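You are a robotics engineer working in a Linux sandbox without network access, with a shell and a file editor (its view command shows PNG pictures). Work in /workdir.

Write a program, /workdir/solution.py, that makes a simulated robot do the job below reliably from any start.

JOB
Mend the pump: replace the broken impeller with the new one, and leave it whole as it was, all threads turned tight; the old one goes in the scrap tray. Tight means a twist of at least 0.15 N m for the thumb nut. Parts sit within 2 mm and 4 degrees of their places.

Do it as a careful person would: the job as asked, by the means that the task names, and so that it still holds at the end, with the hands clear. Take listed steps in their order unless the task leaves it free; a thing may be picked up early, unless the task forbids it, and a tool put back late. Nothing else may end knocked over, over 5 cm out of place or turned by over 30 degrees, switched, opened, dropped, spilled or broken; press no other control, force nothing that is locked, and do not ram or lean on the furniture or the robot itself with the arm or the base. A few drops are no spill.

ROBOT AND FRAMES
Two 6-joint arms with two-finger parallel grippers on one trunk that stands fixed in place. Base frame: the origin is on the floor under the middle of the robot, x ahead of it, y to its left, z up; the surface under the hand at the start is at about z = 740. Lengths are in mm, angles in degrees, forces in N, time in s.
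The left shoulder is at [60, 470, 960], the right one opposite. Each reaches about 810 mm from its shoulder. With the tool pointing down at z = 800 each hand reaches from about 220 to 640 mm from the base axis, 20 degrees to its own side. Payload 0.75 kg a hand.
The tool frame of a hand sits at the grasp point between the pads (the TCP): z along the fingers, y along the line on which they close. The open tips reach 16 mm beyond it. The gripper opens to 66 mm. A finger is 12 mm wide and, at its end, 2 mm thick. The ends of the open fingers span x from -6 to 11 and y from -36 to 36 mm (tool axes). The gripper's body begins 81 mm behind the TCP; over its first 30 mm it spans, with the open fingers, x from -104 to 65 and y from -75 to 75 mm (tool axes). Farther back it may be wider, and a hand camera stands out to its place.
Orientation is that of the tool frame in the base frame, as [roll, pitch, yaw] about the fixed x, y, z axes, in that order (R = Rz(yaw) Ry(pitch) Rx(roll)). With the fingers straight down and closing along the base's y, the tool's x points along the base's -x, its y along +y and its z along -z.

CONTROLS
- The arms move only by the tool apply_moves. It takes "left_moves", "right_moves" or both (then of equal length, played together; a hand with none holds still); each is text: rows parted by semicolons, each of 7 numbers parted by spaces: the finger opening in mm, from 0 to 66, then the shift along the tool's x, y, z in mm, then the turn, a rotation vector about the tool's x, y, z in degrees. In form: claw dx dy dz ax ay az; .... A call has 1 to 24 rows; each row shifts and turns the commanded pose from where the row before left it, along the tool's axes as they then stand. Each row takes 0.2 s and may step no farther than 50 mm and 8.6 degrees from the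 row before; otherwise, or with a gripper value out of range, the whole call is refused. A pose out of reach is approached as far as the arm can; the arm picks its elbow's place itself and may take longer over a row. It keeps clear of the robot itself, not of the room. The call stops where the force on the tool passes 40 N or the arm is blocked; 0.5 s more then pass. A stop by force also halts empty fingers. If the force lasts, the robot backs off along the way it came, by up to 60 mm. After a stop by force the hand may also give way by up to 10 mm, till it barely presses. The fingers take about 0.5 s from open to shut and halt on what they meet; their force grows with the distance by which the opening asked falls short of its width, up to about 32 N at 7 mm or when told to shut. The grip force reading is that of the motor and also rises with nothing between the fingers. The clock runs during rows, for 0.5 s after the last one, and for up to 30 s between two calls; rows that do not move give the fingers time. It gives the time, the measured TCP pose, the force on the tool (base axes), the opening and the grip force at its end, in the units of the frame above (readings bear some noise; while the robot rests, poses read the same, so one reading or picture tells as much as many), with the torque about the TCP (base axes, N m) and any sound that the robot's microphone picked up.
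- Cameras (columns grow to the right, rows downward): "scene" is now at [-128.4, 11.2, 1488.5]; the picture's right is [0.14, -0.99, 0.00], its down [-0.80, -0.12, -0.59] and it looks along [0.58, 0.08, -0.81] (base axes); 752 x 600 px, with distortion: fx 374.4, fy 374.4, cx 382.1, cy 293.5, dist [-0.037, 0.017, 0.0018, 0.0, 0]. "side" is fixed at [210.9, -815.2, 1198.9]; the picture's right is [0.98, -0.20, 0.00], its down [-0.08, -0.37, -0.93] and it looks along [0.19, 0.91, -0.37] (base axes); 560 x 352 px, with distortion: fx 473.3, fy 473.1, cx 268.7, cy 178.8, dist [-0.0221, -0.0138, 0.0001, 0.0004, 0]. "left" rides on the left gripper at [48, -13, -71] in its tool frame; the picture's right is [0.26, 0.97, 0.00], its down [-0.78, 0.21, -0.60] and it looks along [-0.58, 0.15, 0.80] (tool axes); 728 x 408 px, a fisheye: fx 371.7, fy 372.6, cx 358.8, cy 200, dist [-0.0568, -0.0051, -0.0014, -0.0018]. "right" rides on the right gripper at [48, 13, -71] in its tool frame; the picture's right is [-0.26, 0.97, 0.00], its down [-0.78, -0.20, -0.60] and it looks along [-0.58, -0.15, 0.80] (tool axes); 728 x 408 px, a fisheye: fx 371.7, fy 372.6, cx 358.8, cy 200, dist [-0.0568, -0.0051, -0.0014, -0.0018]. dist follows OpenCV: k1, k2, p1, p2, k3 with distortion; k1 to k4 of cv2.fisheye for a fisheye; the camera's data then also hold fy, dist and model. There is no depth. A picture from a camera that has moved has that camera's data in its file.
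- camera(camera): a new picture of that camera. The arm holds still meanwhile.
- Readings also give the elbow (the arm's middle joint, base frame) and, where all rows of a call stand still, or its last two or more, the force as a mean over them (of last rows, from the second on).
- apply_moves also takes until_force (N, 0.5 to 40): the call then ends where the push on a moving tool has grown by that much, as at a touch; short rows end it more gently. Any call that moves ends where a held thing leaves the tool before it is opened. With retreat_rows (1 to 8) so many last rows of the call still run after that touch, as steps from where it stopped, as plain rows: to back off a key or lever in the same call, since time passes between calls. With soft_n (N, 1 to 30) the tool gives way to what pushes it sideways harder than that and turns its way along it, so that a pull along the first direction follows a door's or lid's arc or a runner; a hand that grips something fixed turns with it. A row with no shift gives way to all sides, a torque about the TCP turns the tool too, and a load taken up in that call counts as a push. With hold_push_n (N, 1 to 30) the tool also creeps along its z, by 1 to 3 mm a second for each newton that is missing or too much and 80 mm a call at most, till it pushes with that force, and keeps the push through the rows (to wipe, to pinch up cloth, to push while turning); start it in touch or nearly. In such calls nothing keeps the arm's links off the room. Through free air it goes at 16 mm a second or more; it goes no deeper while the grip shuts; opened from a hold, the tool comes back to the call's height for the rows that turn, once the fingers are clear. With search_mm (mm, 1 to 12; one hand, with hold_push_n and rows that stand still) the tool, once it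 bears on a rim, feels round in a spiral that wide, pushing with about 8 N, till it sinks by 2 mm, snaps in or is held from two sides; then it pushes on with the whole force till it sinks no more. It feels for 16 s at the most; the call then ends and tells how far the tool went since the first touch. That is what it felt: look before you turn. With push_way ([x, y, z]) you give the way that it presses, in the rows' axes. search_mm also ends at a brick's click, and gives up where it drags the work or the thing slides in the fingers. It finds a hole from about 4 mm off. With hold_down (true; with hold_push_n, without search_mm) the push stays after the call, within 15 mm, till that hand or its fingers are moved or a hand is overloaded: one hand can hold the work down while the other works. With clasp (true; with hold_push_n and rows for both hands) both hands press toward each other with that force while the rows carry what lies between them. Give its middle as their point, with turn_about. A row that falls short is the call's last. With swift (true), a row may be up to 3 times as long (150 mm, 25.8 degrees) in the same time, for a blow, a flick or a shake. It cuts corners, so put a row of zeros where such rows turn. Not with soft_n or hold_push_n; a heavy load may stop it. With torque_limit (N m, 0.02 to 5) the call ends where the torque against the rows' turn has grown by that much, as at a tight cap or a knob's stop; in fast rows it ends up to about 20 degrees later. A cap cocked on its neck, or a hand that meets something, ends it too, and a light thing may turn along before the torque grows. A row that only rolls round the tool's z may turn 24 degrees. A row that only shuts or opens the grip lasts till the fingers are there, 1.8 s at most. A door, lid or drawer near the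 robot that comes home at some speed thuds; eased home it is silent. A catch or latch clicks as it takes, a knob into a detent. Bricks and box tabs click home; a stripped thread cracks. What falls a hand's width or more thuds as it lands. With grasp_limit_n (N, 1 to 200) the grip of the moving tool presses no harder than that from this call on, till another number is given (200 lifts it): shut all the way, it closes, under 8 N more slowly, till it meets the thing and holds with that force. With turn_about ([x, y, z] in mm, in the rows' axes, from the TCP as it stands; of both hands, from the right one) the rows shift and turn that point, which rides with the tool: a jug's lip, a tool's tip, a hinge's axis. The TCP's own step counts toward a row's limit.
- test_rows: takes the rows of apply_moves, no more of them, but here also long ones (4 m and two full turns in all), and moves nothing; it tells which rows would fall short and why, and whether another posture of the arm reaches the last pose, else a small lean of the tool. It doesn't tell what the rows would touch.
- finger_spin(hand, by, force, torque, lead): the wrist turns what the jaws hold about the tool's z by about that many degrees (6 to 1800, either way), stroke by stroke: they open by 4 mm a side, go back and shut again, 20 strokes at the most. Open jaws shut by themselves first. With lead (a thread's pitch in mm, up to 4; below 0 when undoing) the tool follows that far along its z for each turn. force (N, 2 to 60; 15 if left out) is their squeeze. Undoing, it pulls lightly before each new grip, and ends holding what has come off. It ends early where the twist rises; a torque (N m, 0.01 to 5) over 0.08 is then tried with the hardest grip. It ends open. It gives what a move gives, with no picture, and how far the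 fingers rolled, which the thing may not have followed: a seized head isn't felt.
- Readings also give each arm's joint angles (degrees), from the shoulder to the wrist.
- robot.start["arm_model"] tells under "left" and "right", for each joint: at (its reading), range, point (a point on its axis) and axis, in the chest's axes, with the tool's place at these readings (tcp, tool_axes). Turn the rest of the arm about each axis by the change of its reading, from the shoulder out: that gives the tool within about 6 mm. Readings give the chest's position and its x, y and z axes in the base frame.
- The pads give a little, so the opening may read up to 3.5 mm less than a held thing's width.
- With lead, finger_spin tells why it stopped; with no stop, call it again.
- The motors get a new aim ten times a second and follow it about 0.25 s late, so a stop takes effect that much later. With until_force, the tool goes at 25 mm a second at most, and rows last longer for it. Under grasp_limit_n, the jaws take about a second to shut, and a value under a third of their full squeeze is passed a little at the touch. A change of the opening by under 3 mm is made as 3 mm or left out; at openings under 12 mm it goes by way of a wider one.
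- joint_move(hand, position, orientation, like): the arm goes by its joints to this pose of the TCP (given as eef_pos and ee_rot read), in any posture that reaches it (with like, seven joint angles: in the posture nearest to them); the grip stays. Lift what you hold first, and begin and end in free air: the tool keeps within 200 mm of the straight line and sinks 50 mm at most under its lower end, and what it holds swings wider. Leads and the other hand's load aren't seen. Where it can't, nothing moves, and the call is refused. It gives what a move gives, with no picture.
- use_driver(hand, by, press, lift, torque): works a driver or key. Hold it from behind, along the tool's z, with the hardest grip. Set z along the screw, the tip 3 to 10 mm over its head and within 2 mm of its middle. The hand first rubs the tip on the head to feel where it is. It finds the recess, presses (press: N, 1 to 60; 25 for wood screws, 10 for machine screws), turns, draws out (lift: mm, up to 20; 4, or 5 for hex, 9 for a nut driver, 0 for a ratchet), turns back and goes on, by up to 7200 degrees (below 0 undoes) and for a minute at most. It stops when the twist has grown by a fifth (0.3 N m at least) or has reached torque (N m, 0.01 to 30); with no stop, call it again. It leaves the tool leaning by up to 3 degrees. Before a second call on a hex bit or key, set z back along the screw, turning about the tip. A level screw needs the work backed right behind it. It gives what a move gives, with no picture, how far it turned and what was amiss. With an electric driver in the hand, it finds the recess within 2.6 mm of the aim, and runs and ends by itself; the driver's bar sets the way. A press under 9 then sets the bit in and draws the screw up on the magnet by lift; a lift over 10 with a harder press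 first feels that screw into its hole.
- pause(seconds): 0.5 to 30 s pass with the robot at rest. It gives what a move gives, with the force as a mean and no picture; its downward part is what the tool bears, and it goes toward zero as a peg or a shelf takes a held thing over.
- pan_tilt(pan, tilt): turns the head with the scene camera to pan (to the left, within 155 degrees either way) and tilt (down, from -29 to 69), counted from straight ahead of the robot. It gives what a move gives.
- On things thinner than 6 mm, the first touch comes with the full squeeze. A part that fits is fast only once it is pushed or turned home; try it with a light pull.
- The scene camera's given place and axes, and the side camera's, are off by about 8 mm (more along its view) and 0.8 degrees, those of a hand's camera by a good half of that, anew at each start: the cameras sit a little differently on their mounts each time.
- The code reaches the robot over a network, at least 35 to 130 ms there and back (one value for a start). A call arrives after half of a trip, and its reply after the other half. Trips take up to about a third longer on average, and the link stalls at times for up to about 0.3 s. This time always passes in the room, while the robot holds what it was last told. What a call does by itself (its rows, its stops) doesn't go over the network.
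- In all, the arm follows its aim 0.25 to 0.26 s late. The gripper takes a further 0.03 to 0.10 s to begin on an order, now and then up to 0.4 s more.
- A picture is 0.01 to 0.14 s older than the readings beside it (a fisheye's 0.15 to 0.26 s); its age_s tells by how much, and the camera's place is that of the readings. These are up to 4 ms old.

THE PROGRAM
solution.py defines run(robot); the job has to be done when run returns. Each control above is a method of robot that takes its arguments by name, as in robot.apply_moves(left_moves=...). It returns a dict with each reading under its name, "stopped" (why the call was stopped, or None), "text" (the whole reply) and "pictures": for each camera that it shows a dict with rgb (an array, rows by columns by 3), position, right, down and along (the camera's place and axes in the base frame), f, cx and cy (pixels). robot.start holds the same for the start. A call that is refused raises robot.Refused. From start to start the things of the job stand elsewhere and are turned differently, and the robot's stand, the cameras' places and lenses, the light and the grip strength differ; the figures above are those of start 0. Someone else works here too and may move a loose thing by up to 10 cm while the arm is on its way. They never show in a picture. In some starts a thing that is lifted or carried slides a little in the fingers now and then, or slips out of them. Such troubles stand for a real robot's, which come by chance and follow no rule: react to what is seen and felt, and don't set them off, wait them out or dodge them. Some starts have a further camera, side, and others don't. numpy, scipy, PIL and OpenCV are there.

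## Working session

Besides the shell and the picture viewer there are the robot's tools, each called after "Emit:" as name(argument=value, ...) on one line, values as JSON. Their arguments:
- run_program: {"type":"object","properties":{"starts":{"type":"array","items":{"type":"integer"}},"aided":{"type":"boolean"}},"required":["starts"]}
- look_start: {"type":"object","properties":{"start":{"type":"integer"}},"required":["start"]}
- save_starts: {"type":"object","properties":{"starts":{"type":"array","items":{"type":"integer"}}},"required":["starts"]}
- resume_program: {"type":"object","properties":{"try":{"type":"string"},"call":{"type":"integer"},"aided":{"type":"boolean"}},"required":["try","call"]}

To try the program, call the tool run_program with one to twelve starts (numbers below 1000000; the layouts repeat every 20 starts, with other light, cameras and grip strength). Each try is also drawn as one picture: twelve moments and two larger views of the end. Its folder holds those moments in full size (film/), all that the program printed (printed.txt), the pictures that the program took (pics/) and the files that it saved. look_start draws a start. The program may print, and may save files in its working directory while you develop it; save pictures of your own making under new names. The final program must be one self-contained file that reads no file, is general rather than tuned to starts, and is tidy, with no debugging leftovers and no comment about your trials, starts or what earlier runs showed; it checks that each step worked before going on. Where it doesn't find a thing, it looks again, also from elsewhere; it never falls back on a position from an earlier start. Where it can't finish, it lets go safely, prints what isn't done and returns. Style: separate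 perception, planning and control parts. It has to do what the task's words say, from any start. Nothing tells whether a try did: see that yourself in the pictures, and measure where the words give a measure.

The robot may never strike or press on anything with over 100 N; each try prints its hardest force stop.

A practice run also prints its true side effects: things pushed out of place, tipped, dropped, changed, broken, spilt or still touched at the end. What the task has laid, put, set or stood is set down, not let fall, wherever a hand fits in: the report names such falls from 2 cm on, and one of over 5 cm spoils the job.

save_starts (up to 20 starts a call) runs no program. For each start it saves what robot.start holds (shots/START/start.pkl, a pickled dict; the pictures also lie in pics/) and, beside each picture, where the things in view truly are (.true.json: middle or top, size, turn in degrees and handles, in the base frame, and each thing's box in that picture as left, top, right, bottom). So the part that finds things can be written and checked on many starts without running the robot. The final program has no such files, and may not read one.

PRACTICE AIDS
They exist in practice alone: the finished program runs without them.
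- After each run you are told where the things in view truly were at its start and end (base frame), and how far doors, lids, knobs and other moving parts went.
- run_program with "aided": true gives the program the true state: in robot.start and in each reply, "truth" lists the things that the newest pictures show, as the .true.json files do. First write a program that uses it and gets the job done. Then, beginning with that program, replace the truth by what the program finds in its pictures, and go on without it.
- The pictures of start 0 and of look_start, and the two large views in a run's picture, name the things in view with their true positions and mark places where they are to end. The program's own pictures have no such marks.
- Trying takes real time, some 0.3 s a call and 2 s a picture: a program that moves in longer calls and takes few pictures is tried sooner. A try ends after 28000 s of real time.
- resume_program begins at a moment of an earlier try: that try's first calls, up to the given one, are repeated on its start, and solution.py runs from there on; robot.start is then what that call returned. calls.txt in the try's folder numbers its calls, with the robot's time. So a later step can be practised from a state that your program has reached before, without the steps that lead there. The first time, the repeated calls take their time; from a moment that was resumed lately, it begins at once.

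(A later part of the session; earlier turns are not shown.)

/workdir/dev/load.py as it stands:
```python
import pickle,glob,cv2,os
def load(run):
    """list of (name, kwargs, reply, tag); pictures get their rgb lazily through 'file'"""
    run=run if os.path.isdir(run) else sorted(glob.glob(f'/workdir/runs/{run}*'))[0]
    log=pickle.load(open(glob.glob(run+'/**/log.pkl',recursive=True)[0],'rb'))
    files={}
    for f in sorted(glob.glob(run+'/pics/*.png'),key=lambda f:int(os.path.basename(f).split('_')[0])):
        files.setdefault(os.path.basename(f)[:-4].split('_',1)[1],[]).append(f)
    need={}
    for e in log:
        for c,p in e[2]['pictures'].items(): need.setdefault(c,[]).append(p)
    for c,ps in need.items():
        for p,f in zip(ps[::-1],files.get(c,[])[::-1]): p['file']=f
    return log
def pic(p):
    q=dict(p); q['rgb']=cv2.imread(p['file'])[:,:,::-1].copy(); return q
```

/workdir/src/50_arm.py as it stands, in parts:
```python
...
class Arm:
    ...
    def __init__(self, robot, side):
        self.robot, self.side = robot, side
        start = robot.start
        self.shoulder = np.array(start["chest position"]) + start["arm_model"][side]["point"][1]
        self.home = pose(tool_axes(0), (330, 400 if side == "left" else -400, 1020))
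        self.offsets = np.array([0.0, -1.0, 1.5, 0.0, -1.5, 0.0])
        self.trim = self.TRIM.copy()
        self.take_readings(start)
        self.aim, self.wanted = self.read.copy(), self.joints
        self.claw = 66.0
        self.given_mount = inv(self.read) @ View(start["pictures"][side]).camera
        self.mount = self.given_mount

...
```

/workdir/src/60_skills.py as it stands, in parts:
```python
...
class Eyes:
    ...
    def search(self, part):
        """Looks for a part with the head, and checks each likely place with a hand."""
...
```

Emit:
run_program(starts=[0,3,4,5,7,8,9,11,12,13,14,15], aided=true)

```text
start 0: the program ran to its end; ended at 1576 s after 1171 calls; force stops 0; side effects: none; picture: runs/038_start0/film.png
truly, at the start (base frame, mm): pump motor middle [335.0, 4.0, 784.0], turned -74.0 degrees; pump cover middle [347.0, 5.0, 835.0], turned -74.0 degrees; new impeller middle [309.0, 265.0, 757.0], turned 24.0 degrees; thumb nut middle [385.0, 18.0, 831.0], turned -74.0 degrees; thumb nut middle [301.0, 43.0, 831.0], turned -74.0 degrees; thumb nut middle [327.0, -47.0, 831.0], turned -74.0 degrees; broken impeller middle [334.0, 5.0, 822.0], turned -74.0 degrees; scrap tray top [509.0, -221.0, 744.0], turned 78.0 degrees; brown parts board middle [379.0, 228.0, 749.0], turned -91.0 degrees; scrap tray middle [509.0, -221.0, 755.0], turned -102.0 degrees; folded work shorts middle [412.0, 537.0, 764.0], turned -89.0 degrees; folded work shorts middle [402.0, 532.0, 748.0], turned -91.0 degrees; blue work shorts middle [714.0, 286.0, 774.0], its own corners (two of the hem, then the upper outer ends) [[668.0, 296.0, 741.0], [677.0, 167.0, 741.0], [781.0, 168.0, 745.0], [807.0, 316.0, 742.0]], the middle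 of its top edge [734.0, 211.0, 741.0], 18% lying open; black plug middle [310.0, -418.0, 770.0], turned -90.0 degrees; green plug middle [348.0, -418.0, 770.0], turned -90.0 degrees
truly, at the end (base frame, mm): pump motor middle [334.0, 10.0, 784.0], turned -73.0 degrees; pump cover middle [347.0, 12.0, 835.0], turned -74.0 degrees; new impeller middle [334.0, 10.0, 822.0], turned 32.0 degrees; thumb nut middle [384.0, 25.0, 831.0], turned 13.0 degrees; thumb nut middle [300.0, 49.0, 831.0], turned 21.0 degrees; thumb nut middle [327.0, -41.0, 831.0], turned -84.0 degrees; broken impeller middle [511.0, -221.0, 755.0], turned -105.0 degrees; scrap tray top [509.0, -221.0, 744.0], turned 78.0 degrees; black plug middle [310.0, -418.0, 770.0], turned -90.0 degrees; green plug middle [348.0, -418.0, 770.0], turned -90.0 degrees; brown plug middle [386.0, -418.0, 770.0], turned -90.0 degrees; blue plug middle [424.0, -418.0, 770.0], turned -90.0 degrees; folded work shorts middle [412.0, 537.0, 764.0], turned -89.0 degrees; folded work shorts middle [402.0, 532.0, 748.0], turned -91.0 degrees; brown parts board middle [379.0, 228.0, 749.0], turned -91.0 degrees; scrap tray middle [509.0, -221.0, 755.0], turned -102.0 degrees
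Done: find the things.
Done: take off thumb nut 1.
Done: take off thumb nut 2.
Done: take off thumb nut 3.
Done: take off the cover.
Done: put the broken impeller in the scrap tray.
Done: press the new impeller on.
Mishap: the cover has slid in the fingers.
Done: put the cover on.
Done: screw thumb nut 1 tight.
Done: screw thumb nut 2 tight.
Done: screw thumb nut 3 tight.

start 3: the program ran to its end; ended at 1013 s after 770 calls; force stops 3, the hardest at 46 N; side effects: none; picture: runs/038_start3/film.png
truly, at the start (base frame, mm): pump motor middle [418.0, -97.0, 784.0], turned -117.0 degrees; pump cover middle [427.0, -105.0, 835.0], turned -117.0 degrees; new impeller middle [457.0, 161.0, 757.0], turned -102.0 degrees; thumb nut middle [464.0, -120.0, 831.0], turned -117.0 degrees; thumb nut middle [419.0, -45.0, 831.0], turned -117.0 degrees; thumb nut middle [377.0, -129.0, 831.0], turned -117.0 degrees; broken impeller middle [417.0, -96.0, 822.0], turned -117.0 degrees; scrap tray top [333.0, -290.0, 744.0], turned 92.0 degrees; brown parts board middle [400.0, 127.0, 749.0], turned -88.0 degrees; scrap tray middle [333.0, -290.0, 755.0], turned -88.0 degrees; pump leaflet middle [682.0, -180.0, 873.0], turned -89.0 degrees; blue plug middle [424.0, -518.0, 770.0], turned -90.0 degrees; brown plug middle [386.0, -518.0, 770.0], turned -90.0 degrees; green plug middle [348.0, -518.0, 770.0], turned -90.0 degrees; black plug middle [310.0, -518.0, 770.0], turned -90.0 degrees; folded work shorts middle [412.0, 437.0, 764.0], turned -89.0 degrees
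truly, at the end (base frame, mm): pump motor middle [417.0, -97.0, 784.0], turned -116.0 degrees; pump cover middle [507.0, -273.0, 768.0], turned -137.0 degrees; new impeller middle [417.0, -97.0, 822.0], turned -134.0 degrees; thumb nut middle [281.0, -151.0, 758.0], turned -99.0 degrees; thumb nut middle [283.0, -22.0, 758.0], turned 27.0 degrees; thumb nut middle [267.0, -77.0, 758.0], turned 163.0 degrees; broken impeller middle [336.0, -287.0, 755.0], turned -132.0 degrees; scrap tray top [333.0, -290.0, 744.0], turned 92.0 degrees; green plug middle [348.0, -518.0, 770.0], turned -90.0 degrees; black plug middle [310.0, -518.0, 770.0], turned -90.0 degrees; brown plug middle [386.0, -518.0, 770.0], turned -90.0 degrees; folded work shorts middle [412.0, 437.0, 764.0], turned -89.0 degrees; blue plug middle [424.0, -518.0, 770.0], turned -90.0 degrees; scrap tray middle [333.0, -290.0, 755.0], turned -88.0 degrees; folded work shorts middle [402.0, 432.0, 748.0], turned -91.0 degrees; brown parts board middle [400.0, 129.0, 749.0], turned -88.0 degrees
Done: find the things.
Done: take off thumb nut 1.
Done: take off thumb nut 2.
Done: take off thumb nut 3.
Done: take off the cover.
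Done: put the broken impeller in the scrap tray.
Mishap: the new impeller does not snap on.
Mishap: the new impeller does not snap on.
Mishap: the new impeller does not snap on.
Mishap: the new impeller does not snap on.
Mishap: the new impeller does not snap on.
Not done: press the new impeller on; put the cover on; screw thumb nut 1 tight; screw thumb nut 2 tight; screw thumb nut 3 tight.

start 4: the program ran to its end; ended at 1941 s after 1536 calls; force stops 0; side effects: none; picture: runs/038_start4/film.png
truly, at the start (base frame, mm): pump motor middle [424.0, -44.0, 784.0], turned -77.0 degrees; pump cover middle [436.0, -43.0, 835.0], turned -77.0 degrees; new impeller middle [517.0, 238.0, 757.0], turned -123.0 degrees; thumb nut middle [474.0, -31.0, 831.0], turned -77.0 degrees; thumb nut middle [391.0, -3.0, 831.0], turned -77.0 degrees; thumb nut middle [413.0, -95.0, 831.0], turned -77.0 degrees; scrap tray top [608.0, -259.0, 744.0], turned 60.0 degrees; brown parts board middle [552.0, 175.0, 749.0], turned -90.0 degrees
truly, at the end (base frame, mm): pump motor middle [425.0, -45.0, 784.0], turned -79.0 degrees; pump cover middle [437.0, -45.0, 835.0], turned -79.0 degrees; new impeller middle [425.0, -45.0, 822.0], turned -145.0 degrees; thumb nut middle [476.0, -35.0, 831.0], turned 35.0 degrees; thumb nut middle [394.0, -4.0, 831.0], turned 65.0 degrees; thumb nut middle [413.0, -96.0, 831.0], turned 72.0 degrees; broken impeller middle [580.0, -276.0, 755.0], turned -101.0 degrees; scrap tray top [608.0, -259.0, 744.0], turned 60.0 degrees; black plug middle [410.0, -468.0, 770.0], turned -90.0 degrees; green plug middle [448.0, -468.0, 770.0], turned -90.0 degrees; brown plug middle [486.0, -468.0, 770.0], turned -90.0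 degrees; blue plug middle [524.0, -468.0, 770.0], turned -90.0 degrees; folded work shorts middle [512.0, 487.0, 764.0], turned -89.0 degrees; folded work shorts middle [503.0, 482.0, 748.0], turned -91.0 degrees; scrap tray middle [608.0, -259.0, 755.0], turned -120.0 degrees; brown parts board middle [552.0, 175.0, 749.0], turned -90.0 degrees
Done: find the things.
Done: take off thumb nut 1.
Done: take off thumb nut 2.
Done: take off thumb nut 3.
Done: take off the cover.
Done: put the broken impeller in the scrap tray.
Done: press the new impeller on.
Done: put the cover on.
Done: screw thumb nut 1 tight.
Done: screw thumb nut 2 tight.
Done: screw thumb nut 3 tight.

start 5: the program ran to its end; ended at 1131 s after 849 calls; force stops 0; side effects: none; picture: runs/038_start5/film.png
truly, at the start (base frame, mm): pump motor middle [489.0, -101.0, 784.0], turned -126.0 degrees; pump cover middle [497.0, -109.0, 835.0], turned -126.0 degrees; new impeller middle [352.0, 146.0, 757.0], turned 3.0 degrees; thumb nut middle [531.0, -131.0, 831.0], turned -126.0 degrees; thumb nut middle [499.0, -49.0, 831.0], turned -126.0 degrees; thumb nut middle [443.0, -126.0, 831.0], turned -126.0 degrees; scrap tray top [506.0, -320.0, 744.0], turned 115.0 degrees; scrap tray middle [506.0, -320.0, 755.0], turned -65.0 degrees; blue plug middle [424.0, -518.0, 770.0], turned -90.0 degrees; brown plug middle [386.0, -518.0, 770.0], turned -90.0 degrees; brown parts board middle [370.0, 133.0, 749.0], turned -92.0 degrees; green plug middle [348.0, -518.0, 770.0], turned -90.0 degrees; black plug middle [310.0, -518.0, 770.0], turned -90.0 degrees; pump leaflet middle [709.0, -194.0, 873.0], turned -90.0 degrees; folded work shorts middle [412.0, 437.0, 764.0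], turned -89.0 degrees
truly, at the end (base frame, mm): pump motor middle [489.0, -99.0, 784.0], turned -125.0 degrees; pump cover middle [348.0, -60.0, 768.0], turned -110.0 degrees; new impeller middle [244.0, -12.0, 751.0], turned 22.0 degrees; thumb nut middle [350.0, -145.0, 758.0], turned 13.0 degrees; thumb nut middle [420.0, -221.0, 758.0], turned -57.0 degrees; thumb nut middle [361.0, -201.0, 758.0], turned 124.0 degrees; broken impeller middle [510.0, -315.0, 755.0], turned -146.0 degrees; scrap tray top [506.0, -320.0, 744.0], turned 115.0 degrees; folded work shorts middle [412.0, 437.0, 764.0], turned -89.0 degrees; green plug middle [348.0, -518.0, 770.0], turned -90.0 degrees; black plug middle [310.0, -518.0, 770.0], turned -90.0 degrees; folded work shorts middle [402.0, 432.0, 748.0], turned -91.0 degrees; brown plug middle [386.0, -518.0, 770.0], turned -90.0 degrees; blue plug middle [424.0, -518.0, 770.0], turned -90.0 degrees; scrap tray middle [506.0, -320.0, 755.0], turned -65.0 degrees; brown parts board middle [370.0, 133.0, 749.0], turned -92.0 degrees
Done: find the things.
Done: take off thumb nut 1.
Done: take off thumb nut 2.
Done: take off thumb nut 3.
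Done: take off the cover.
Done: put the broken impeller in the scrap tray.
Mishap: it found no way there; nothing moved.
Mishap: it found no way there; nothing moved.
Mishap: it found no way there; nothing moved.
Mishap: it found no way there; nothing moved.
Mishap: it found no way there; nothing moved.
Not done: press the new impeller on; put the cover on; screw thumb nut 1 tight; screw thumb nut 2 tight; screw thumb nut 3 tight.

start 7: the program ran to its end; ended at 2069 s after 1651 calls; force stops 0; side effects: none; picture: runs/038_start7/film.png
truly, at the start (base frame, mm): pump motor middle [425.0, -45.0, 784.0], turned -80.0 degrees; pump cover middle [437.0, -45.0, 835.0], turned -80.0 degrees; new impeller middle [485.0, 201.0, 757.0], turned -54.0 degrees; thumb nut middle [476.0, -36.0, 831.0], turned -80.0 degrees; thumb nut middle [395.0, -2.0, 831.0], turned -80.0 degrees; thumb nut middle [411.0, -95.0, 831.0], turned -80.0 degrees; scrap tray top [383.0, -234.0, 744.0], turned 106.0 degrees; scrap tray middle [383.0, -234.0, 755.0], turned -74.0 degrees; brown plug middle [436.0, -468.0, 770.0], turned -90.0 degrees; blue plug middle [474.0, -468.0, 770.0], turned -90.0 degrees; green plug middle [398.0, -468.0, 770.0], turned -90.0 degrees; brown parts board middle [450.0, 190.0, 749.0], turned -90.0 degrees; black plug middle [360.0, -468.0, 770.0], turned -90.0 degrees; pump leaflet middle [754.0, -135.0, 873.0], turned -86.0 degrees
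truly, at the end (base frame, mm): pump motor middle [426.0, -47.0, 784.0], turned -84.0 degrees; pump cover middle [438.0, -48.0, 835.0], turned -84.0 degrees; new impeller middle [426.0, -47.0, 822.0], turned 47.0 degrees; thumb nut middle [478.0, -41.0, 831.0], turned -41.0 degrees; thumb nut middle [399.0, -3.0, 831.0], turned 29.0 degrees; thumb nut middle [409.0, -97.0, 831.0], turned 72.0 degrees; broken impeller middle [390.0, -226.0, 755.0], turned -98.0 degrees; scrap tray top [383.0, -234.0, 744.0], turned 106.0 degrees; black plug middle [360.0, -468.0, 770.0], turned -90.0 degrees; green plug middle [398.0, -468.0, 770.0], turned -90.0 degrees; brown plug middle [436.0, -468.0, 770.0], turned -90.0 degrees; blue plug middle [474.0, -468.0, 770.0], turned -90.0 degrees; folded work shorts middle [462.0, 487.0, 764.0], turned -89.0 degrees; folded work shorts middle [452.0, 482.0, 748.0], turned -91.0 degrees; scrap tray middle [383.0, -234.0, 755.0], turned -74.0 degrees; brown parts board middle [450.0, 190.0, 749.0], turned -90.0 degrees
Done: find the things.
Done: take off thumb nut 1.
Done: take off thumb nut 2.
Done: take off thumb nut 3.
Done: take off the cover.
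Done: put the broken impeller in the scrap tray.
Done: press the new impeller on.
Done: put the cover on.
Done: screw thumb nut 1 tight.
Done: screw thumb nut 2 tight.
Done: screw thumb nut 3 tight.

start 8: the program ran to its end; ended at 1607 s after 1157 calls; force stops 0; side effects: none; picture: runs/038_start8/film.png
truly, at the start (base frame, mm): pump motor middle [331.0, -42.0, 784.0], turned -100.0 degrees; pump cover middle [342.0, -46.0, 835.0], turned -100.0 degrees; new impeller middle [361.0, 206.0, 757.0], turned -154.0 degrees; thumb nut middle [382.0, -51.0, 831.0], turned -100.0 degrees; thumb nut middle [317.0, 8.0, 831.0], turned -100.0 degrees; thumb nut middle [301.0, -85.0, 831.0], turned -100.0 degrees; broken impeller middle [330.0, -41.0, 822.0], turned -100.0 degrees; scrap tray top [386.0, -233.0, 744.0], turned 93.0 degrees; brown parts board middle [400.0, 190.0, 749.0], turned -90.0 degrees; scrap tray middle [386.0, -233.0, 755.0], turned -87.0 degrees; pump leaflet middle [693.0, -158.0, 873.0], turned -88.0 degrees; brown plug middle [386.0, -468.0, 770.0], turned -90.0 degrees; green plug middle [348.0, -468.0, 770.0], turned -90.0 degrees; blue plug middle [424.0, -468.0, 770.0], turned -90.0 degrees; black plug middle [310.0, -468.0, 770.0], turned -90.0 degrees; blue work shorts middle [714.0, 236.0, 774.0], its own corners (two of the hem, then the upper outer ends) [[668.0, 246.0, 741.0], [677.0, 117.0, 741.0], [781.0, 118.0, 745.0], [807.0, 266.0, 742.0]], the middle of its top edge [734.0, 161.0, 741.0], 18% lying open
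truly, at the end (base frame, mm): pump motor middle [331.0, -45.0, 784.0], turned -102.0 degrees; pump cover middle [342.0, -50.0, 835.0], turned -102.0 degrees; new impeller middle [331.0, -45.0, 822.0], turned -154.0 degrees; thumb nut middle [381.0, -56.0, 831.0], turned -97.0 degrees; thumb nut middle [319.0, 6.0, 831.0], turned 40.0 degrees; thumb nut middle [299.0, -86.0, 831.0], turned 159.0 degrees; broken impeller middle [387.0, -230.0, 755.0], turned -129.0 degrees; scrap tray top [386.0, -233.0, 744.0], turned 93.0 degrees; green plug middle [348.0, -468.0, 770.0], turned -90.0 degrees; black plug middle [310.0, -468.0, 770.0], turned -90.0 degrees; brown plug middle [386.0, -468.0, 770.0], turned -90.0 degrees; blue plug middle [424.0, -468.0, 770.0], turned -90.0 degrees; folded work shorts middle [412.0, 487.0, 764.0], turned -89.0 degrees; folded work shorts middle [402.0, 482.0, 748.0], turned -91.0 degrees; scrap tray middle [386.0, -233.0, 755.0], turned -87.0 degrees; brown parts board middle [400.0, 190.0, 749.0], turned -90.0 degrees
Done: find the things.
Done: take off thumb nut 1.
Done: take off thumb nut 2.
Done: take off thumb nut 3.
Done: take off the cover.
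Done: put the broken impeller in the scrap tray.
Done: press the new impeller on.
Mishap: the cover has slid in the fingers.
Done: put the cover on.
Done: screw thumb nut 1 tight.
Done: screw thumb nut 2 tight.
Done: screw thumb nut 3 tight.

start 9: the program ran to its end; ended at 1495 s after 1067 calls; force stops 0; side effects: none; picture: runs/038_start9/film.png
truly, at the start (base frame, mm): pump motor middle [387.0, -74.0, 784.0], turned -99.0 degrees; pump cover middle [399.0, -78.0, 835.0], turned -99.0 degrees; new impeller middle [453.0, 178.0, 757.0], turned -101.0 degrees; thumb nut middle [438.0, -82.0, 831.0], turned -99.0 degrees; thumb nut middle [373.0, -24.0, 831.0], turned -99.0 degrees; thumb nut middle [358.0, -117.0, 831.0], turned -99.0 degrees; broken impeller middle [386.0, -73.0, 822.0], turned -99.0 degrees; scrap tray top [503.0, -265.0, 744.0], turned 76.0 degrees; brown parts board middle [450.0, 140.0, 749.0], turned -90.0 degrees; scrap tray middle [503.0, -265.0, 755.0], turned -104.0 degrees; black plug middle [360.0, -518.0, 770.0], turned -90.0 degrees
truly, at the end (base frame, mm): pump motor middle [385.0, -77.0, 784.0], turned -101.0 degrees; pump cover middle [396.0, -82.0, 835.0], turned -101.0 degrees; new impeller middle [385.0, -77.0, 822.0], turned -150.0 degrees; thumb nut middle [436.0, -87.0, 831.0], turned -158.0 degrees; thumb nut middle [372.0, -27.0, 831.0], turned -115.0 degrees; thumb nut middle [355.0, -119.0, 831.0], turned 86.0 degrees; broken impeller middle [506.0, -264.0, 755.0], turned -126.0 degrees; scrap tray top [503.0, -265.0, 744.0], turned 76.0 degrees; black plug middle [360.0, -518.0, 770.0], turned -90.0 degrees; green plug middle [398.0, -518.0, 770.0], turned -90.0 degrees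; brown plug middle [436.0, -518.0, 770.0], turned -90.0 degrees; folded work shorts middle [462.0, 437.0, 764.0], turned -89.0 degrees; blue plug middle [474.0, -518.0, 770.0], turned -90.0 degrees; folded work shorts middle [453.0, 432.0, 748.0], turned -91.0 degrees; scrap tray middle [503.0, -265.0, 755.0], turned -104.0 degrees; brown parts board middle [450.0, 140.0, 749.0], turned -90.0 degrees
Done: find the things.
Done: take off thumb nut 1.
Done: take off thumb nut 2.
Done: take off thumb nut 3.
Done: take off the cover.
Done: put the broken impeller in the scrap tray.
Done: press the new impeller on.
Done: put the cover on.
Done: screw thumb nut 1 tight.
Done: screw thumb nut 2 tight.
Done: screw thumb nut 3 tight.

start 11: the program ran to its end; ended at 2730 s after 2101 calls; force stops 0; side effects: none; picture: runs/038_start11/film.png
truly, at the start (base frame, mm): pump motor middle [550.0, -130.0, 784.0], turned -41.0 degrees; pump cover middle [560.0, -122.0, 835.0], turned -41.0 degrees; new impeller middle [494.0, 127.0, 757.0], turned 122.0 degrees; thumb nut middle [584.0, -91.0, 831.0], turned -41.0 degrees; thumb nut middle [500.0, -116.0, 831.0], turned -41.0 degrees; thumb nut middle [572.0, -177.0, 831.0], turned -41.0 degrees; scrap tray top [543.0, -339.0, 744.0], turned 66.0 degrees; brown parts board middle [450.0, 90.0, 749.0], turned -90.0 degrees; scrap tray middle [543.0, -339.0, 755.0], turned -114.0 degrees; black plug middle [360.0, -568.0, 770.0], turned -90.0 degrees; green plug middle [398.0, -568.0, 770.0], turned -90.0 degrees
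truly, at the end (base frame, mm): pump motor middle [549.0, -127.0, 784.0], turned -39.0 degrees; pump cover middle [559.0, -119.0, 835.0], turned -39.0 degrees; new impeller middle [549.0, -127.0, 822.0], turned 36.0 degrees; thumb nut middle [582.0, -87.0, 831.0], turned -86.0 degrees; thumb nut middle [499.0, -114.0, 831.0], turned 72.0 degrees; thumb nut middle [572.0, -174.0, 831.0], turned 35.0 degrees; broken impeller middle [546.0, -338.0, 755.0], turned -60.0 degrees; scrap tray top [543.0, -339.0, 744.0], turned 66.0 degrees; folded work shorts middle [462.0, 387.0, 764.0], turned -89.0 degrees; black plug middle [360.0, -568.0, 770.0], turned -90.0 degrees; green plug middle [398.0, -568.0, 770.0], turned -90.0 degrees; folded work shorts middle [453.0, 382.0, 748.0], turned -91.0 degrees; brown plug middle [436.0, -568.0, 770.0], turned -90.0 degrees; blue plug middle [474.0, -568.0, 770.0], turned -90.0 degrees; scrap tray middle [543.0, -339.0, 755.0], turned -114.0 degrees; brown parts board middle [450.0, 90.0, 749.0], turned -90.0 degrees
Done: find the things.
Done: take off thumb nut 1.
Done: take off thumb nut 2.
Done: take off thumb nut 3.
Done: take off the cover.
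Done: put the broken impeller in the scrap tray.
Mishap: the new impeller is gone.
Done: press the new impeller on.
Done: put the cover on.
Done: screw thumb nut 1 tight.
Done: screw thumb nut 2 tight.
Done: screw thumb nut 3 tight.

start 12: the program ran to its end; ended at 1399 s after 1049 calls; force stops 0; side effects: none; picture: runs/038_start12/film.png
truly, at the start (base frame, mm): pump motor middle [414.0, -94.0, 784.0], turned -99.0 degrees; pump cover middle [426.0, -98.0, 835.0], turned -99.0 degrees; new impeller middle [406.0, 178.0, 757.0], turned -178.0 degrees; thumb nut middle [466.0, -102.0, 831.0], turned -99.0 degrees; thumb nut middle [399.0, -44.0, 831.0], turned -99.0 degrees; thumb nut middle [385.0, -138.0, 831.0], turned -99.0 degrees; broken impeller middle [413.0, -93.0, 822.0], turned -99.0 degrees; scrap tray top [358.0, -281.0, 744.0], turned 98.0 degrees; scrap tray middle [358.0, -281.0, 755.0], turned -82.0 degrees; brown parts board middle [398.0, 128.0, 749.0], turned -90.0 degrees; pump leaflet middle [706.0, -207.0, 873.0], turned -91.0 degrees; brown plug middle [386.0, -518.0, 770.0], turned -90.0 degrees; green plug middle [348.0, -518.0, 770.0], turned -90.0 degrees; blue plug middle [424.0, -518.0, 770.0], turned -90.0 degrees; black plug middle [310.0, -518.0, 770.0], turned -90.0 degrees
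truly, at the end (base frame, mm): pump motor middle [408.0, -97.0, 784.0], turned -95.0 degrees; pump cover middle [420.0, -100.0, 835.0], turned -95.0 degrees; new impeller middle [408.0, -97.0, 822.0], turned 140.0 degrees; thumb nut middle [460.0, -101.0, 831.0], turned -156.0 degrees; thumb nut middle [391.0, -48.0, 831.0], turned -132.0 degrees; thumb nut middle [382.0, -142.0, 831.0], turned 44.0 degrees; broken impeller middle [358.0, -277.0, 755.0], turned -117.0 degrees; scrap tray top [358.0, -281.0, 744.0], turned 98.0 degrees; green plug middle [348.0, -518.0, 770.0], turned -90.0 degrees; black plug middle [310.0, -518.0, 770.0], turned -90.0 degrees; brown plug middle [386.0, -518.0, 770.0], turned -90.0 degrees; folded work shorts middle [412.0, 437.0, 764.0], turned -89.0 degrees; blue plug middle [424.0, -518.0, 770.0], turned -90.0 degrees; folded work shorts middle [403.0, 432.0, 748.0], turned -91.0 degrees; scrap tray middle [358.0, -281.0, 755.0], turned -82.0 degrees; brown parts board middle [398.0, 128.0, 749.0], turned -90.0 degrees
Done: find the things.
Done: take off thumb nut 1.
Done: take off thumb nut 2.
Done: take off thumb nut 3.
Done: take off the cover.
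Done: put the broken impeller in the scrap tray.
Done: press the new impeller on.
Done: put the cover on.
Done: screw thumb nut 1 tight.
Done: screw thumb nut 2 tight.
Done: screw thumb nut 3 tight.

start 13: the program ran to its end; ended at 2135 s after 1726 calls; force stops 0; side effects: none; picture: runs/038_start13/film.png
truly, at the start (base frame, mm): pump motor middle [422.0, 57.0, 784.0], turned -122.0 degrees; pump cover middle [431.0, 48.0, 835.0], turned -122.0 degrees; new impeller middle [513.0, 314.0, 757.0], turned -173.0 degrees; thumb nut middle [466.0, 29.0, 831.0], turned -122.0 degrees; thumb nut middle [428.0, 108.0, 831.0], turned -122.0 degrees; thumb nut middle [378.0, 28.0, 831.0], turned -122.0 degrees; scrap tray top [404.0, -144.0, 744.0], turned 99.0 degrees; brown parts board middle [445.0, 279.0, 749.0], turned -89.0 degrees; scrap tray middle [404.0, -144.0, 755.0], turned -81.0 degrees; black plug middle [360.0, -368.0, 770.0], turned -90.0 degrees; green plug middle [398.0, -368.0, 770.0], turned -90.0 degrees; brown plug middle [436.0, -368.0, 770.0], turned -90.0 degrees; blue plug middle [474.0, -368.0, 770.0], turned -90.0 degrees
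truly, at the end (base frame, mm): pump motor middle [422.0, 60.0, 784.0], turned -123.0 degrees; pump cover middle [431.0, 51.0, 835.0], turned -123.0 degrees; new impeller middle [422.0, 60.0, 822.0], turned 132.0 degrees; thumb nut middle [465.0, 32.0, 831.0], turned -24.0 degrees; thumb nut middle [429.0, 111.0, 831.0], turned -56.0 degrees; thumb nut middle [378.0, 32.0, 831.0], turned 1.0 degrees; broken impeller middle [404.0, -136.0, 755.0], turned -152.0 degrees; scrap tray top [404.0, -144.0, 744.0], turned 99.0 degrees; black plug middle [360.0, -368.0, 770.0], turned -90.0 degrees; green plug middle [398.0, -368.0, 770.0], turned -90.0 degrees; brown plug middle [436.0, -368.0, 770.0], turned -90.0 degrees; blue plug middle [474.0, -368.0, 770.0], turned -90.0 degrees; brown parts board middle [445.0, 279.0, 749.0], turned -89.0 degrees; folded work shorts middle [462.0, 587.0, 764.0], turned -89.0 degrees; folded work shorts middle [452.0, 582.0, 748.0], turned -91.0 degrees; scrap tray middle [404.0, -144.0, 755.0], turned -81.0 degrees
Done: find the things.
Done: take off thumb nut 1.
Done: take off thumb nut 2.
Done: take off thumb nut 3.
Done: take off the cover.
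Done: put the broken impeller in the scrap tray.
Done: press the new impeller on.
Done: put the cover on.
Done: screw thumb nut 1 tight.
Done: screw thumb nut 2 tight.
Done: screw thumb nut 3 tight.

start 14: the program ran to its end; ended at 2244 s after 1784 calls; force stops 0; side effects: none; picture: runs/038_start14/film.png
truly, at the start (base frame, mm): pump motor middle [431.0, 67.0, 784.0], turned -106.0 degrees; pump cover middle [442.0, 61.0, 835.0], turned -106.0 degrees; new impeller middle [446.0, 300.0, 757.0], turned -141.0 degrees; thumb nut middle [481.0, 52.0, 831.0], turned -106.0 degrees; thumb nut middle [424.0, 118.0, 831.0], turned -106.0 degrees; thumb nut middle [397.0, 28.0, 831.0], turned -106.0 degrees; scrap tray top [475.0, -143.0, 744.0], turned 102.0 degrees; brown parts board middle [405.0, 283.0, 749.0], turned -88.0 degrees; scrap tray middle [475.0, -143.0, 755.0], turned -78.0 degrees; green plug middle [348.0, -368.0, 770.0], turned -90.0 degrees; black plug middle [310.0, -368.0, 770.0], turned -90.0 degrees; brown plug middle [386.0, -368.0, 770.0], turned -90.0 degrees; blue plug middle [424.0, -368.0, 770.0], turned -90.0 degrees; pump leaflet middle [709.0, -46.0, 873.0], turned -90.0 degrees; blue work shorts middle [714.0, 336.0, 774.0], its own corners (two of the hem, then the upper outer ends) [[668.0, 346.0, 741.0], [677.0, 217.0, 741.0], [781.0, 218.0, 745.0], [807.0, 366.0, 742.0]], the middle of its top edge [734.0, 260.0, 741.0], 18% lying open
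truly, at the end (base frame, mm): pump motor middle [431.0, 74.0, 784.0], turned -106.0 degrees; pump cover middle [442.0, 69.0, 835.0], turned -105.0 degrees; new impeller middle [431.0, 74.0, 822.0], turned -134.0 degrees; thumb nut middle [481.0, 60.0, 831.0], turned -50.0 degrees; thumb nut middle [422.0, 126.0, 831.0], turned 12.0 degrees; thumb nut middle [397.0, 35.0, 831.0], turned 10.0 degrees; broken impeller middle [476.0, -139.0, 755.0], turned -128.0 degrees; scrap tray top [475.0, -143.0, 744.0], turned 102.0 degrees; black plug middle [310.0, -368.0, 770.0], turned -90.0 degrees; green plug middle [348.0, -368.0, 770.0], turned -90.0 degrees; brown plug middle [386.0, -368.0, 770.0], turned -90.0 degrees; blue plug middle [424.0, -368.0, 770.0], turned -90.0 degrees; brown parts board middle [405.0, 283.0, 749.0], turned -88.0 degrees; folded work shorts middle [412.0, 587.0, 764.0], turned -89.0 degrees; folded work shorts middle [403.0, 582.0, 748.0], turned -91.0 degrees; scrap tray middle [475.0, -143.0, 755.0], turned -78.0 degrees
Done: find the things.
Done: take off thumb nut 1.
Done: take off thumb nut 2.
Done: take off thumb nut 3.
Done: take off the cover.
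Done: put the broken impeller in the scrap tray.
Mishap: the new impeller is gone.
Done: press the new impeller on.
Done: put the cover on.
Done: screw thumb nut 1 tight.
Done: screw thumb nut 2 tight.
Done: screw thumb nut 3 tight.

start 15: the program ran to its end; ended at 1367 s after 1108 calls; force stops 2, the hardest at 48 N; side effects: none; picture: runs/038_start15/film.png
truly, at the start (base frame, mm): pump motor middle [441.0, 19.0, 784.0], turned -59.0 degrees; pump cover middle [452.0, 24.0, 835.0], turned -59.0 degrees; new impeller middle [420.0, 258.0, 757.0], turned 88.0 degrees; thumb nut middle [485.0, 47.0, 831.0], turned -59.0 degrees; thumb nut middle [398.0, 48.0, 831.0], turned -59.0 degrees; thumb nut middle [447.0, -32.0, 831.0], turned -59.0 degrees; scrap tray top [530.0, -216.0, 744.0], turned 116.0 degrees; brown parts board middle [450.0, 240.0, 749.0], turned -90.0 degrees; scrap tray middle [530.0, -216.0, 755.0], turned -64.0 degrees; black plug middle [360.0, -418.0, 770.0], turned -90.0 degrees; green plug middle [398.0, -418.0, 770.0], turned -90.0 degrees; brown plug middle [436.0, -418.0, 770.0], turned -90.0 degrees; blue plug middle [474.0, -418.0, 770.0], turned -90.0 degrees
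truly, at the end (base frame, mm): pump motor middle [444.0, 25.0, 784.0], turned -55.0 degrees; pump cover middle [526.0, 205.0, 773.0], turned -34.0 degrees; new impeller middle [444.0, 25.0, 822.0], turned 41.0 degrees; thumb nut middle [425.0, 176.0, 764.0], turned -4.0 degrees; thumb nut middle [315.0, 100.0, 758.0], turned 84.0 degrees; thumb nut middle [389.0, -108.0, 758.0], turned -162.0 degrees; broken impeller middle [530.0, -215.0, 755.0], turned -107.0 degrees; scrap tray top [531.0, -216.0, 744.0], turned 116.0 degrees; black plug middle [360.0, -418.0, 770.0], turned -90.0 degrees; green plug middle [398.0, -418.0, 770.0], turned -90.0 degrees; brown plug middle [436.0, -418.0, 770.0], turned -90.0 degrees; blue plug middle [474.0, -418.0, 770.0], turned -90.0 degrees; folded work shorts middle [462.0, 537.0, 764.0], turned -89.0 degrees; folded work shorts middle [453.0, 532.0, 748.0], turned -91.0 degrees; brown parts board middle [450.0, 240.0, 749.0], turned -90.0 degrees; scrap tray middle [531.0, -216.0, 755.0], turned -64.0 degrees
Done: find the things.
Done: take off thumb nut 1.
Done: take off thumb nut 2.
Done: take off thumb nut 3.
Done: take off the cover.
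Done: put the broken impeller in the scrap tray.
Mishap: the new impeller does not snap on.
Mishap: the new impeller does not snap on.
Mishap: the new impeller does not snap on.
Mishap: the new impeller does not snap on.
Mishap: the new impeller does not snap on.
Not done: press the new impeller on; put the cover on; screw thumb nut 1 tight; screw thumb nut 2 tight; screw thumb nut 3 tight.
```

```bash
cd /workdir; for s in 0 3 4 5 7 8 9 11 12 13 14 15; do echo "== $s"; awk '/press_home/{n++} n==1' runs/038_start$s/dev.txt | awk '/mount =====/{exit} 1' | grep "press>\|sight_mounted" | sed 's/  */ /g; s/new impeller//; s/sight_mounted>//' | cut -c1-100 | head -7; done
```

```text
== 0
 515 703   [-0.3 -0.2 1.9 0.1 -0.8 -0.2] true [335, 6, 823] y31 t0
 521 713 press> snap p [337.6 6.7 840.1] F [-6.5 10.6 0.8] tw 0.01 gap 0.0
 525 717   [-0.2 -0.1 0.8 0.1 -0.3 -0. ] true [335, 7, 822] y32 t0
== 3
 567 756   [ 0. -0.2 3.3 -0.1 -0.1 0.3] true [416, -98, 823] y-134 t0
 573 766 press> snap p [412.1 -97.7 840.5] F [-5.7 -5.5 1. ] tw 0.03 gap 0.0
 577 770   [-0.3 -0.7 1.7 -0.2 -0.1 0.3] true [416, -98, 822] y-134 t0
 583 779 press> p [411.4 -98.3 840.3] F [-7.3 -7.5 0.2] tw 0.04 gap 0.0
 587 783   [-0.2 -0.6 1.8 -0.1 -0. 0.4] true [416, -98, 822] y-134 t0
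 593 793 press> p [413. -98.4 840.2] F [-6.8 -6.2 1.2] tw -0.01 gap 0.0
 597 797   [-0.1 -0.5 1.7 -0. -0. 0.1] true [416, -98, 822] y-134 t0
== 4
 838 1042   [-0.3 0. 1.9 -0.1 -0.6 -0.1] true [425, -45, 823] y-145 t0
 847 1055 press> snap p [428. -46.9 839.9] F [ -8.8 -10.8 0.3] tw -0.05 gap 0.0
 851 1059   [-0.1 0. 0.9 -0. -0.2 0.1] true [425, -45, 822] y-144 t0
== 5
== 7
 890 1101   [ 0.2 0.6 2.3 -0.4 0.1 -0. ] true [426, -48, 823] y49 t0
 899 1114 press> snap p [425.8 -41.1 840.4] F [-8.8 -9.6 0.6] tw 0.04 gap 0.0
 903 1118   [ 0. 0.2 1. -0.3 0.1 -0. ] true [427, -48, 822] y49 t0
== 8
 503 718   [ 0.1 -0.4 1.6 0.4 0.1 0.2] true [330, -44, 823] y-152 t0
 509 727 press> snap p [330.2 -45.2 839.5] F [-4.6 -7.1 1. ] tw 0.07 gap 0.0
 513 731   [ 0. -0.2 1. 0.2 0.1 0. ] true [330, -44, 822] y-152 t0
== 9
 500 718   [ 0. -0.4 1.5 0.3 -0. 0.1] true [386, -76, 823] y-149 t0
 509 732 press> snap p [380.5 -77.1 840.2] F [-7.2 -6.7 1.2] tw -0.01 gap 0.0
 513 736   [ 0. -0.2 0.9 0.3 -0. 0.2] true [386, -76, 822] y-149 t0
== 11
1409 1771   [-0.5 0.1 2.8 -0.2 -0.5 0. ] true [550, -128, 823] y36 t0
1415 1782 press> snap p [ 552.4 -125.3 841.8] F [-12.6 -8.3 1. ] tw 0.04 gap 0.0
1419 1786   [-0.3 0. 1.1 -0.1 -0.5 -0.1] true [550, -128, 822] y35 t0
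== 12
 522 705   [ 0.4 -0.2 1.8 0.1 0.3 0.1] true [413, -94, 823] y138 t0
 528 715 press> snap p [412.4 -98.9 839.9] F [-7. -7.4 1.2] tw 0.03 gap 0.0
 532 718   [ 0.2 -0.1 0.8 0.1 0.2 0. ] true [414, -94, 822] y138 t0
== 13
 916 1129   [ 0.1 -0.3 1.8 0.7 0.1 -0.1] true [422, 58, 823] y132 t0
 922 1138 press> snap p [426. 53.2 840.2] F [-8.2 9.9 0.5] tw -0.01 gap 0.0
 926 1142   [ 0. -0.2 0.9 0.4 0.2 0. ] true [422, 58, 822] y132 t0
== 14
1012 1259   [-0.3 -0. 1.8 0.3 -0.6 -0.2] true [429, 70, 823] y-136 t0
1018 1269 press> snap p [436.5 71.4 840.1] F [-8.6 9.7 -0.6] tw 0.05 gap 0.0
1022 1273   [-0.3 -0.1 1.4 0. -0.3 0.2] true [430, 70, 822] y-136 t0
== 15
 904 1102   [-0.3 0. 3.1 -0.1 -0.1 0. ] true [443, 26, 823] y41 t0
 910 1112 press> snap p [445.2 26.3 840.6] F [-10.8 11.8 -0.4] tw 0.01 gap 0.0
 914 1116   [-0.4 -0.2 2. -0.2 -0.1 -0.1] true [443, 26, 822] y41 t0
 920 1126 press> p [446.2 25.2 840.6] F [-1.9 2.7 2.5] tw 0.08 gap 0.0
 924 1130   [-0.3 -0.1 1.7 -0. -0.1 -0.1] true [443, 26, 822] y41 t0
 930 1140 press> p [445.5 25.1 840.9] F [-10.1 11.6 1.2] tw -0.01 gap 0.0
 934 1144   [-0.4 -0.2 1.8 -0.1 -0.2 -0.1] true [443, 26, 822] y41 t0
```

```bash
cd /workdir && awk '/mount =====/{n++} n==1' runs/038_start5/dev.txt | sed 's/  */ /g' | cut -c1-150 | head -24; python3 - <<'E'
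import sys; sys.path.insert(0,'/workdir/dev')
from lib import *
L=pickle.load(open('runs/038_start5/log.pkl','rb'))
i=[k for k,e in enumerate(L) if 'refused' in e[2]][0]
for e in L[i-3:i+1]: print(e[0],{k:(np.round(v,1) if not isinstance(v,str) else v[:80]) for k,v in e[1].items()}, e[2].get('right_joint angles'), e[2].get('refused'))
E
```

```text
 717 969 mount ===== new impeller
 717 969 search new impeller
 724 977 see_standing> 0.79/290 d [-3.6 -1.9 1.1 0.2 0.1 2.8] (354.8 144.7 747.1 y-87.7 t0.2) true [352, 146, 757] y3 t0
 724 977 take new impeller left h-88 l0 c0.8
 728 986 settle> n1 [ 0.1 -0.3 1.7] reach 442
 730 987 see_standing> 0.88/283 d [0.4 0.9 0.2 0.3 0.2 0.1] (355.6 144.3 747.3 y-87.6 t0.4) true [352, 146, 757] y3 t0
 736 994 settle> n2 [-0.4 -0.6 0.3] reach 442
 738 996 grip> p [355.5 142. 757.1] F [-1.1 0.4 0.7] tw -0.02 gap 44.9
 742 1001 see_held> 0.81/256 d [-0.5 -0.3 0.2 0. 0.5 0.2] (355.6 144.8 792.3 y-87.5 t0.6) true [352, 146, 802] y3 t0
 742 1001 take> True p [355.8 141.9 802. ] F [-0.9 0.1 -4.8] tw -0.04 gap 44.9
 742 1001 set_down new impeller (246.0 -12.0 740.0 y0.0 t0.0)
 747 1008 see_held> 0.84/256 d [ 0. 0. -0. 0. -0. 0.1] (246.2 -11.4 770.3 y-68.5 t0.3) true [243, -11, 781] y22 t1
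 749 1010 let_go p [247.2 -14.5 749.9] F [-2.1 4.7 5.7] tw 0.01 gap 44.9
 751 1012 grip> p [247.6 -15.7 749.9] F [ 1.5 -6.3 0. ] tw -0.02 gap 57.8
 754 1015 see_standing> 0.88/283 d [ 0.6 0.2 0.2 0.3 0.2 -0.1] (246.7 -12.3 740.2 y-68.6 t0.3) true [244, -12, 751] y22 t0
 760 1025 see_standing> 0.81/288 d [ 2.4 -1.3 0.3 0.1 0.1 -0.3] (246.3 -15.1 740.5 y-68.9 t0.1) true [244, -12, 751] y22 t0
 760 1025 take new impeller right h111 l0 c0.9
 764 1032 settle> n1 [-0.2 1. 0.6] reach 494
 766 1033 see_standing> 0.90/284 d [ 0.3 0.1 0.3 0.1 -0.1 0.1] (246.5 -15.3 740.8 y-68.8 t0.1) true [244, -12, 751] y22 t0
 767 1035 !! None right hand out of reach, approached as far as the arm can: row 3 (row 3: the arm would mee
 770 1038 !! None right hand out of reach, approached as far as the arm can: row 4 (row 4: the arm would mee
 772 1039 REFUSED it found no way there; nothing moved
 772 1039 recover ***** it found no way there; nothing moved
 774 1041 grip> p [ 328.8 401.7 1016.2] F [ 2.7 0.1 -1.1] tw 0.03 gap 65.8
joint_move {'hand': 'right', 'position': array([243.1,  -5.7, 765.4]), 'like': array([ 69. ,  41.4,   0. ,  81.3,  -0.9,  57. , -42.6]), 'orientation': array([-178.9,    0.4,  -67.8])} [69.0, 43.9, 0.0, 81.5, -0.9, 54.3, -42.6] None
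apply_moves {'right_moves': '58.000 -2.025 -3.062 -22.374 0.479 -1.007 0.603; 58.000 -0.215 -2.015 -11.731 0.'} [69.5, 40.8, 0.0, 80.9, 1.1, 58.4, -41.5] None
joint_move {'hand': 'right', 'position': array([245.2,  -7.4, 786.3]), 'like': array([ 69.5,  40.8,   0. ,  80.9,   1.1,  58.4, -41.5]), 'orientation': array([-179.1,    0.6,  -68.2])} [68.5, 41.6, 0.0, 81.3, -0.2, 56.9, -43.0] None
joint_move {'hand': 'right', 'position': array([245.2,  -7.3, 764.2]), 'like': array([ 68.5,  41.6,   0. ,  81.3,  -0.2,  56.9, -43. ]), 'orientation': array([-179.1,    0.6,  -68.2])} None it found no way there; nothing moved
```

```bash
cd /workdir && python3 - <<'E'
import sys; sys.path.insert(0,'/workdir/dev')
from lib import *
import collections
seen=collections.Counter()
for d in sorted(glob.glob('runs/038_*')):
    L=pickle.load(open(d+'/log.pkl','rb'))
    for k,e in enumerate(L):
        for l in e[2].get('text','').split('\n'):
            if 'out of reach' in l: seen[d[-7:]+' '+l[l.find('('):][:200]]+=1
for k,v in seen.items(): print(v,k)
r=L[0][2]; print(r['arm_model']['left'].keys()); print([k for k in r.keys()])
E
grep -h "\*\*\*\*\*" -B7 runs/038_start11/dev.txt runs/038_start14/dev.txt | sed 's/  */ /g' | cut -c1-150; grep -h "\*\*\*\*\*" -A6 runs/038_start11/dev.txt runs/038_start14/dev.txt | sed 's/  */ /g' | cut -c1-150
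```

```text
1 _start5 (row 3: the arm would meet the robot's body; short by 10.0 mm and 1.0 degrees)
1 _start5 (row 4: the arm would meet the robot's body; short by 5.0 mm and 0.0 degrees)
1 _start5 (row 3: the arm would meet the robot's body; short by 6.0 mm and 0.0 degrees)
2 _start5 (row 3: the arm would meet the robot's body; short by 7.0 mm and 1.0 degrees)
1 _start5 (row 3: the arm would meet the robot's body; short by 5.0 mm and 0.0 degrees)
dict_keys(['at', 'range', 'point', 'axis', 'slides', 'tcp', 'tool_axes'])
['stopped', 'text', 'time', 'left_eef_pos', 'left_ee_rot', 'left_force', 'left_torque', 'left_finger_gap', 'left_finger_force', 'left_joint angles', 'left_elbow', 'right_eef_pos', 'right_ee_rot', 'right_force', 'right_torque', 'right_finger_gap', 'right_finger_force', 'right_joint angles', 'right_elbow', 'chest position', 'chest axes', 'head pan, tilt', 'truth', 'arm_model', 'pictures']
1309 1649 let_go p [344.7 -54.6 750.1] F [-7.4 13.3 7.9] tw 0.01 gap 44.8
1311 1652 grip> p [345.3 -55.5 749.1] F [ 5.6 -12.1 1.5] tw -0.01 gap 57.9
1314 1654 see_standing> 0.84/281 d [ 1.6 -0. 1.3 -0.2 0.5 89.8] (344.2 -53.8 741.3 y28.5 t0.4) true [344, -54, 751] y119 t0
1320 1665 see_standing> 0.79/290 d [-1.4 -2.4 -2.1 -0.2 -0.1 -0.2] (344.2 -56.5 739.2 y28.2 t0.2) true [344, -54, 751] y119 t0
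1320 1665 take new impeller right h28 l7 c7.5
1324 1672 settle> n1 [-1.6 1.6 1. ] reach 482
1326 1674 see_standing> 0.03/271 d [13.8 13.1 1.8 -0.1 0.1 47. ] (350.2 -38.5 740.9 y75.3 t0.1) true [290, -117, 751] y98 t0
1326 1674 recover ***** the new impeller is gone
--
 933 1169 mount ===== new impeller
 933 1169 search new impeller
 940 1177 see_standing> 0.16/290 d [ 8.6 -3.9 0.3 -0.1 0.1 0.4] (438.7 258.1 746.3 y-58.1 t0.2) true [446, 300, 757] y-141 t0
 943 1180 see_standing> 0.83/288 d [-17. 15.4 -0.2 0.1 -0.2 39.5] (452.3 300.8 745.8 y-51.4 t0.2) true [446, 300, 757] y-141 t0
 943 1180 take new impeller left h39 l0 c1.2
 949 1190 settle> n1 [1.5 0.9 2. ] reach 430
 951 1191 see_standing> 0.07/254 d [15.5 17.4 1.9 -0. 0.1 12. ] (475.5 299.5 747.7 y-39.5 t0.1) true [497, 302, 757] y-145 t0
 951 1191 recover ***** the new impeller is gone
1326 1674 recover ***** the new impeller is gone
1328 1678 grip> p [ 325. 399.6 1014.4] F [ 1.9 -1.8 -0.3] tw -0.04 gap 65.9
1330 1680 grip> p [344.5 -54.6 772.4] F [-0.4 1.5 1.8] tw 0.03 gap 65.9
1331 1682 mount ===== new impeller
1334 1684 see_standing> 0.15/289 d [-4.7 27.3 0.1 0.1 -0.1 35.6] (327.2 -34.7 739.3 y63.9 t0.2) true [290, -117, 751] y98 t0
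1334 1684 search new impeller
1343 1698 see_standing> 0.81/291 d [-3. 2. -0.8 -0.5 0.2 4.4] (290.5 -120.4 739.2 y97.1 t0.5) true [290, -117, 751] y98 t0
--
 951 1191 recover ***** the new impeller is gone
 953 1195 grip> p [454.8 303.1 780.1] F [-1.4 0.6 2.4] tw 0.07 gap 65.5
 956 1199 grip> p [ 325.8 -399.8 1014.2] F [1.8 0.3 0.5] tw 0.02 gap 39.9
 956 1199 mount ===== new impeller
 959 1203 see_standing> 0.29/280 d [12.1 38.6 1.7 -0.1 0. 38.7] (490.0 315.4 747.5 y-12.8 t0.1) true [497, 302, 757] y-145 t0
 959 1203 search new impeller
 968 1214 see_standing> 0.83/290 d [-0.5 0.8 -0. 0.1 -0.1 -3.7] (503.2 303.2 746.0 y-55.1 t0.2) true [497, 302, 757] y-145 t0
```

```bash
cd /workdir && cat > dev/slides.py <<'E'
import sys,re,glob
for d in sorted(glob.glob('/workdir/runs/'+sys.argv[1]+'_*')):
    o=[];held=0;t0=None;name=''
    for l in open(d+'/dev.txt'):
        w=l.split()
        if len(w)<3 or not w[0].isdigit(): continue
        if w[2]=='take': name=w[3]+w[4][:1]; first=True
        if w[2]=='see_held>':
            v=[float(x) for x in re.search(r'\[(.*?)\]',l).group(1).split()]
            if first: t0=int(w[1])-4
            if abs(v[2])>1.3 or max(abs(v[0]),abs(v[1]))>1.5 or max(abs(v[3]),abs(v[4]))>2.5: o.append('%s@%s+%d%s(%s) z%.1f xy%.1f t%.1f'%(name,w[0],int(w[1])-t0,'F' if first else '',w[3],v[2],(v[0]**2+v[1]**2)**.5,(v[3]**2+v[4]**2)**.5))
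            first=False
        if w[2]=='let_go': held+=int(w[1])-t0
        if 'left the tool' in l: o.append('LOST %s@%s'%(name,w[0]))
    print(d[-7:],'held',held,'|',' | '.join(o))
E
python3 dev/slides.py 038
```

```text
_start0 held 277 | newi@493+10(0.75/249) z-3.7 xy0.2 t0.2 | coverr@588+50(0.78/195) z-5.6 xy1.1 t1.4
start11 held 284 | thumbn@811+10(0.78/41) z-2.4 xy0.8 t0.4
start12 held 274 | 
start13 held 272 | coverl@758+4F(0.94/246) z-6.1 xy8.0 t9.6 | newi@884+10(0.75/248) z-2.5 xy0.2 t0.3 | coverl@951+9(0.89/242) z-3.5 xy1.8 t2.4 | thumbn@1600+52(0.58/52) z-4.2 xy0.5 t3.5
start14 held 221 | thumbn@1606+4F(0.70/40) z0.9 xy1.7 t0.1
start15 held 148 | newi@868+35(0.69/248) z-5.0 xy0.7 t0.4
_start3 held 115 | newi@533+4F(0.59/244) z1.1 xy1.7 t0.6
_start4 held 217 | 
_start5 held 84 | thumbn@238+4F(0.74/43) z-1.5 xy0.4 t0.6
_start7 held 211 | 
_start8 held 303 | thumbn@128+4F(0.71/41) z-2.3 xy1.1 t0.1 | thumbn@355+10(0.73/41) z-3.5 xy1.0 t0.5 | newi@471+10(0.77/248) z-1.6 xy0.5 t0.4 | coverl@539+10(0.85/179) z-2.3 xy1.6 t2.2 | coverl@547+19(0.79/186) z-5.2 xy2.1 t1.3 | coverl@587+10(0.91/179) z-2.4 xy2.0 t2.7 | thumbn@672+26(0.63/41) z-2.9 xy0.5 t0.6
_start9 held 283 | thumbn@642+4F(0.72/40) z-1.5 xy2.6 t1.5
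```

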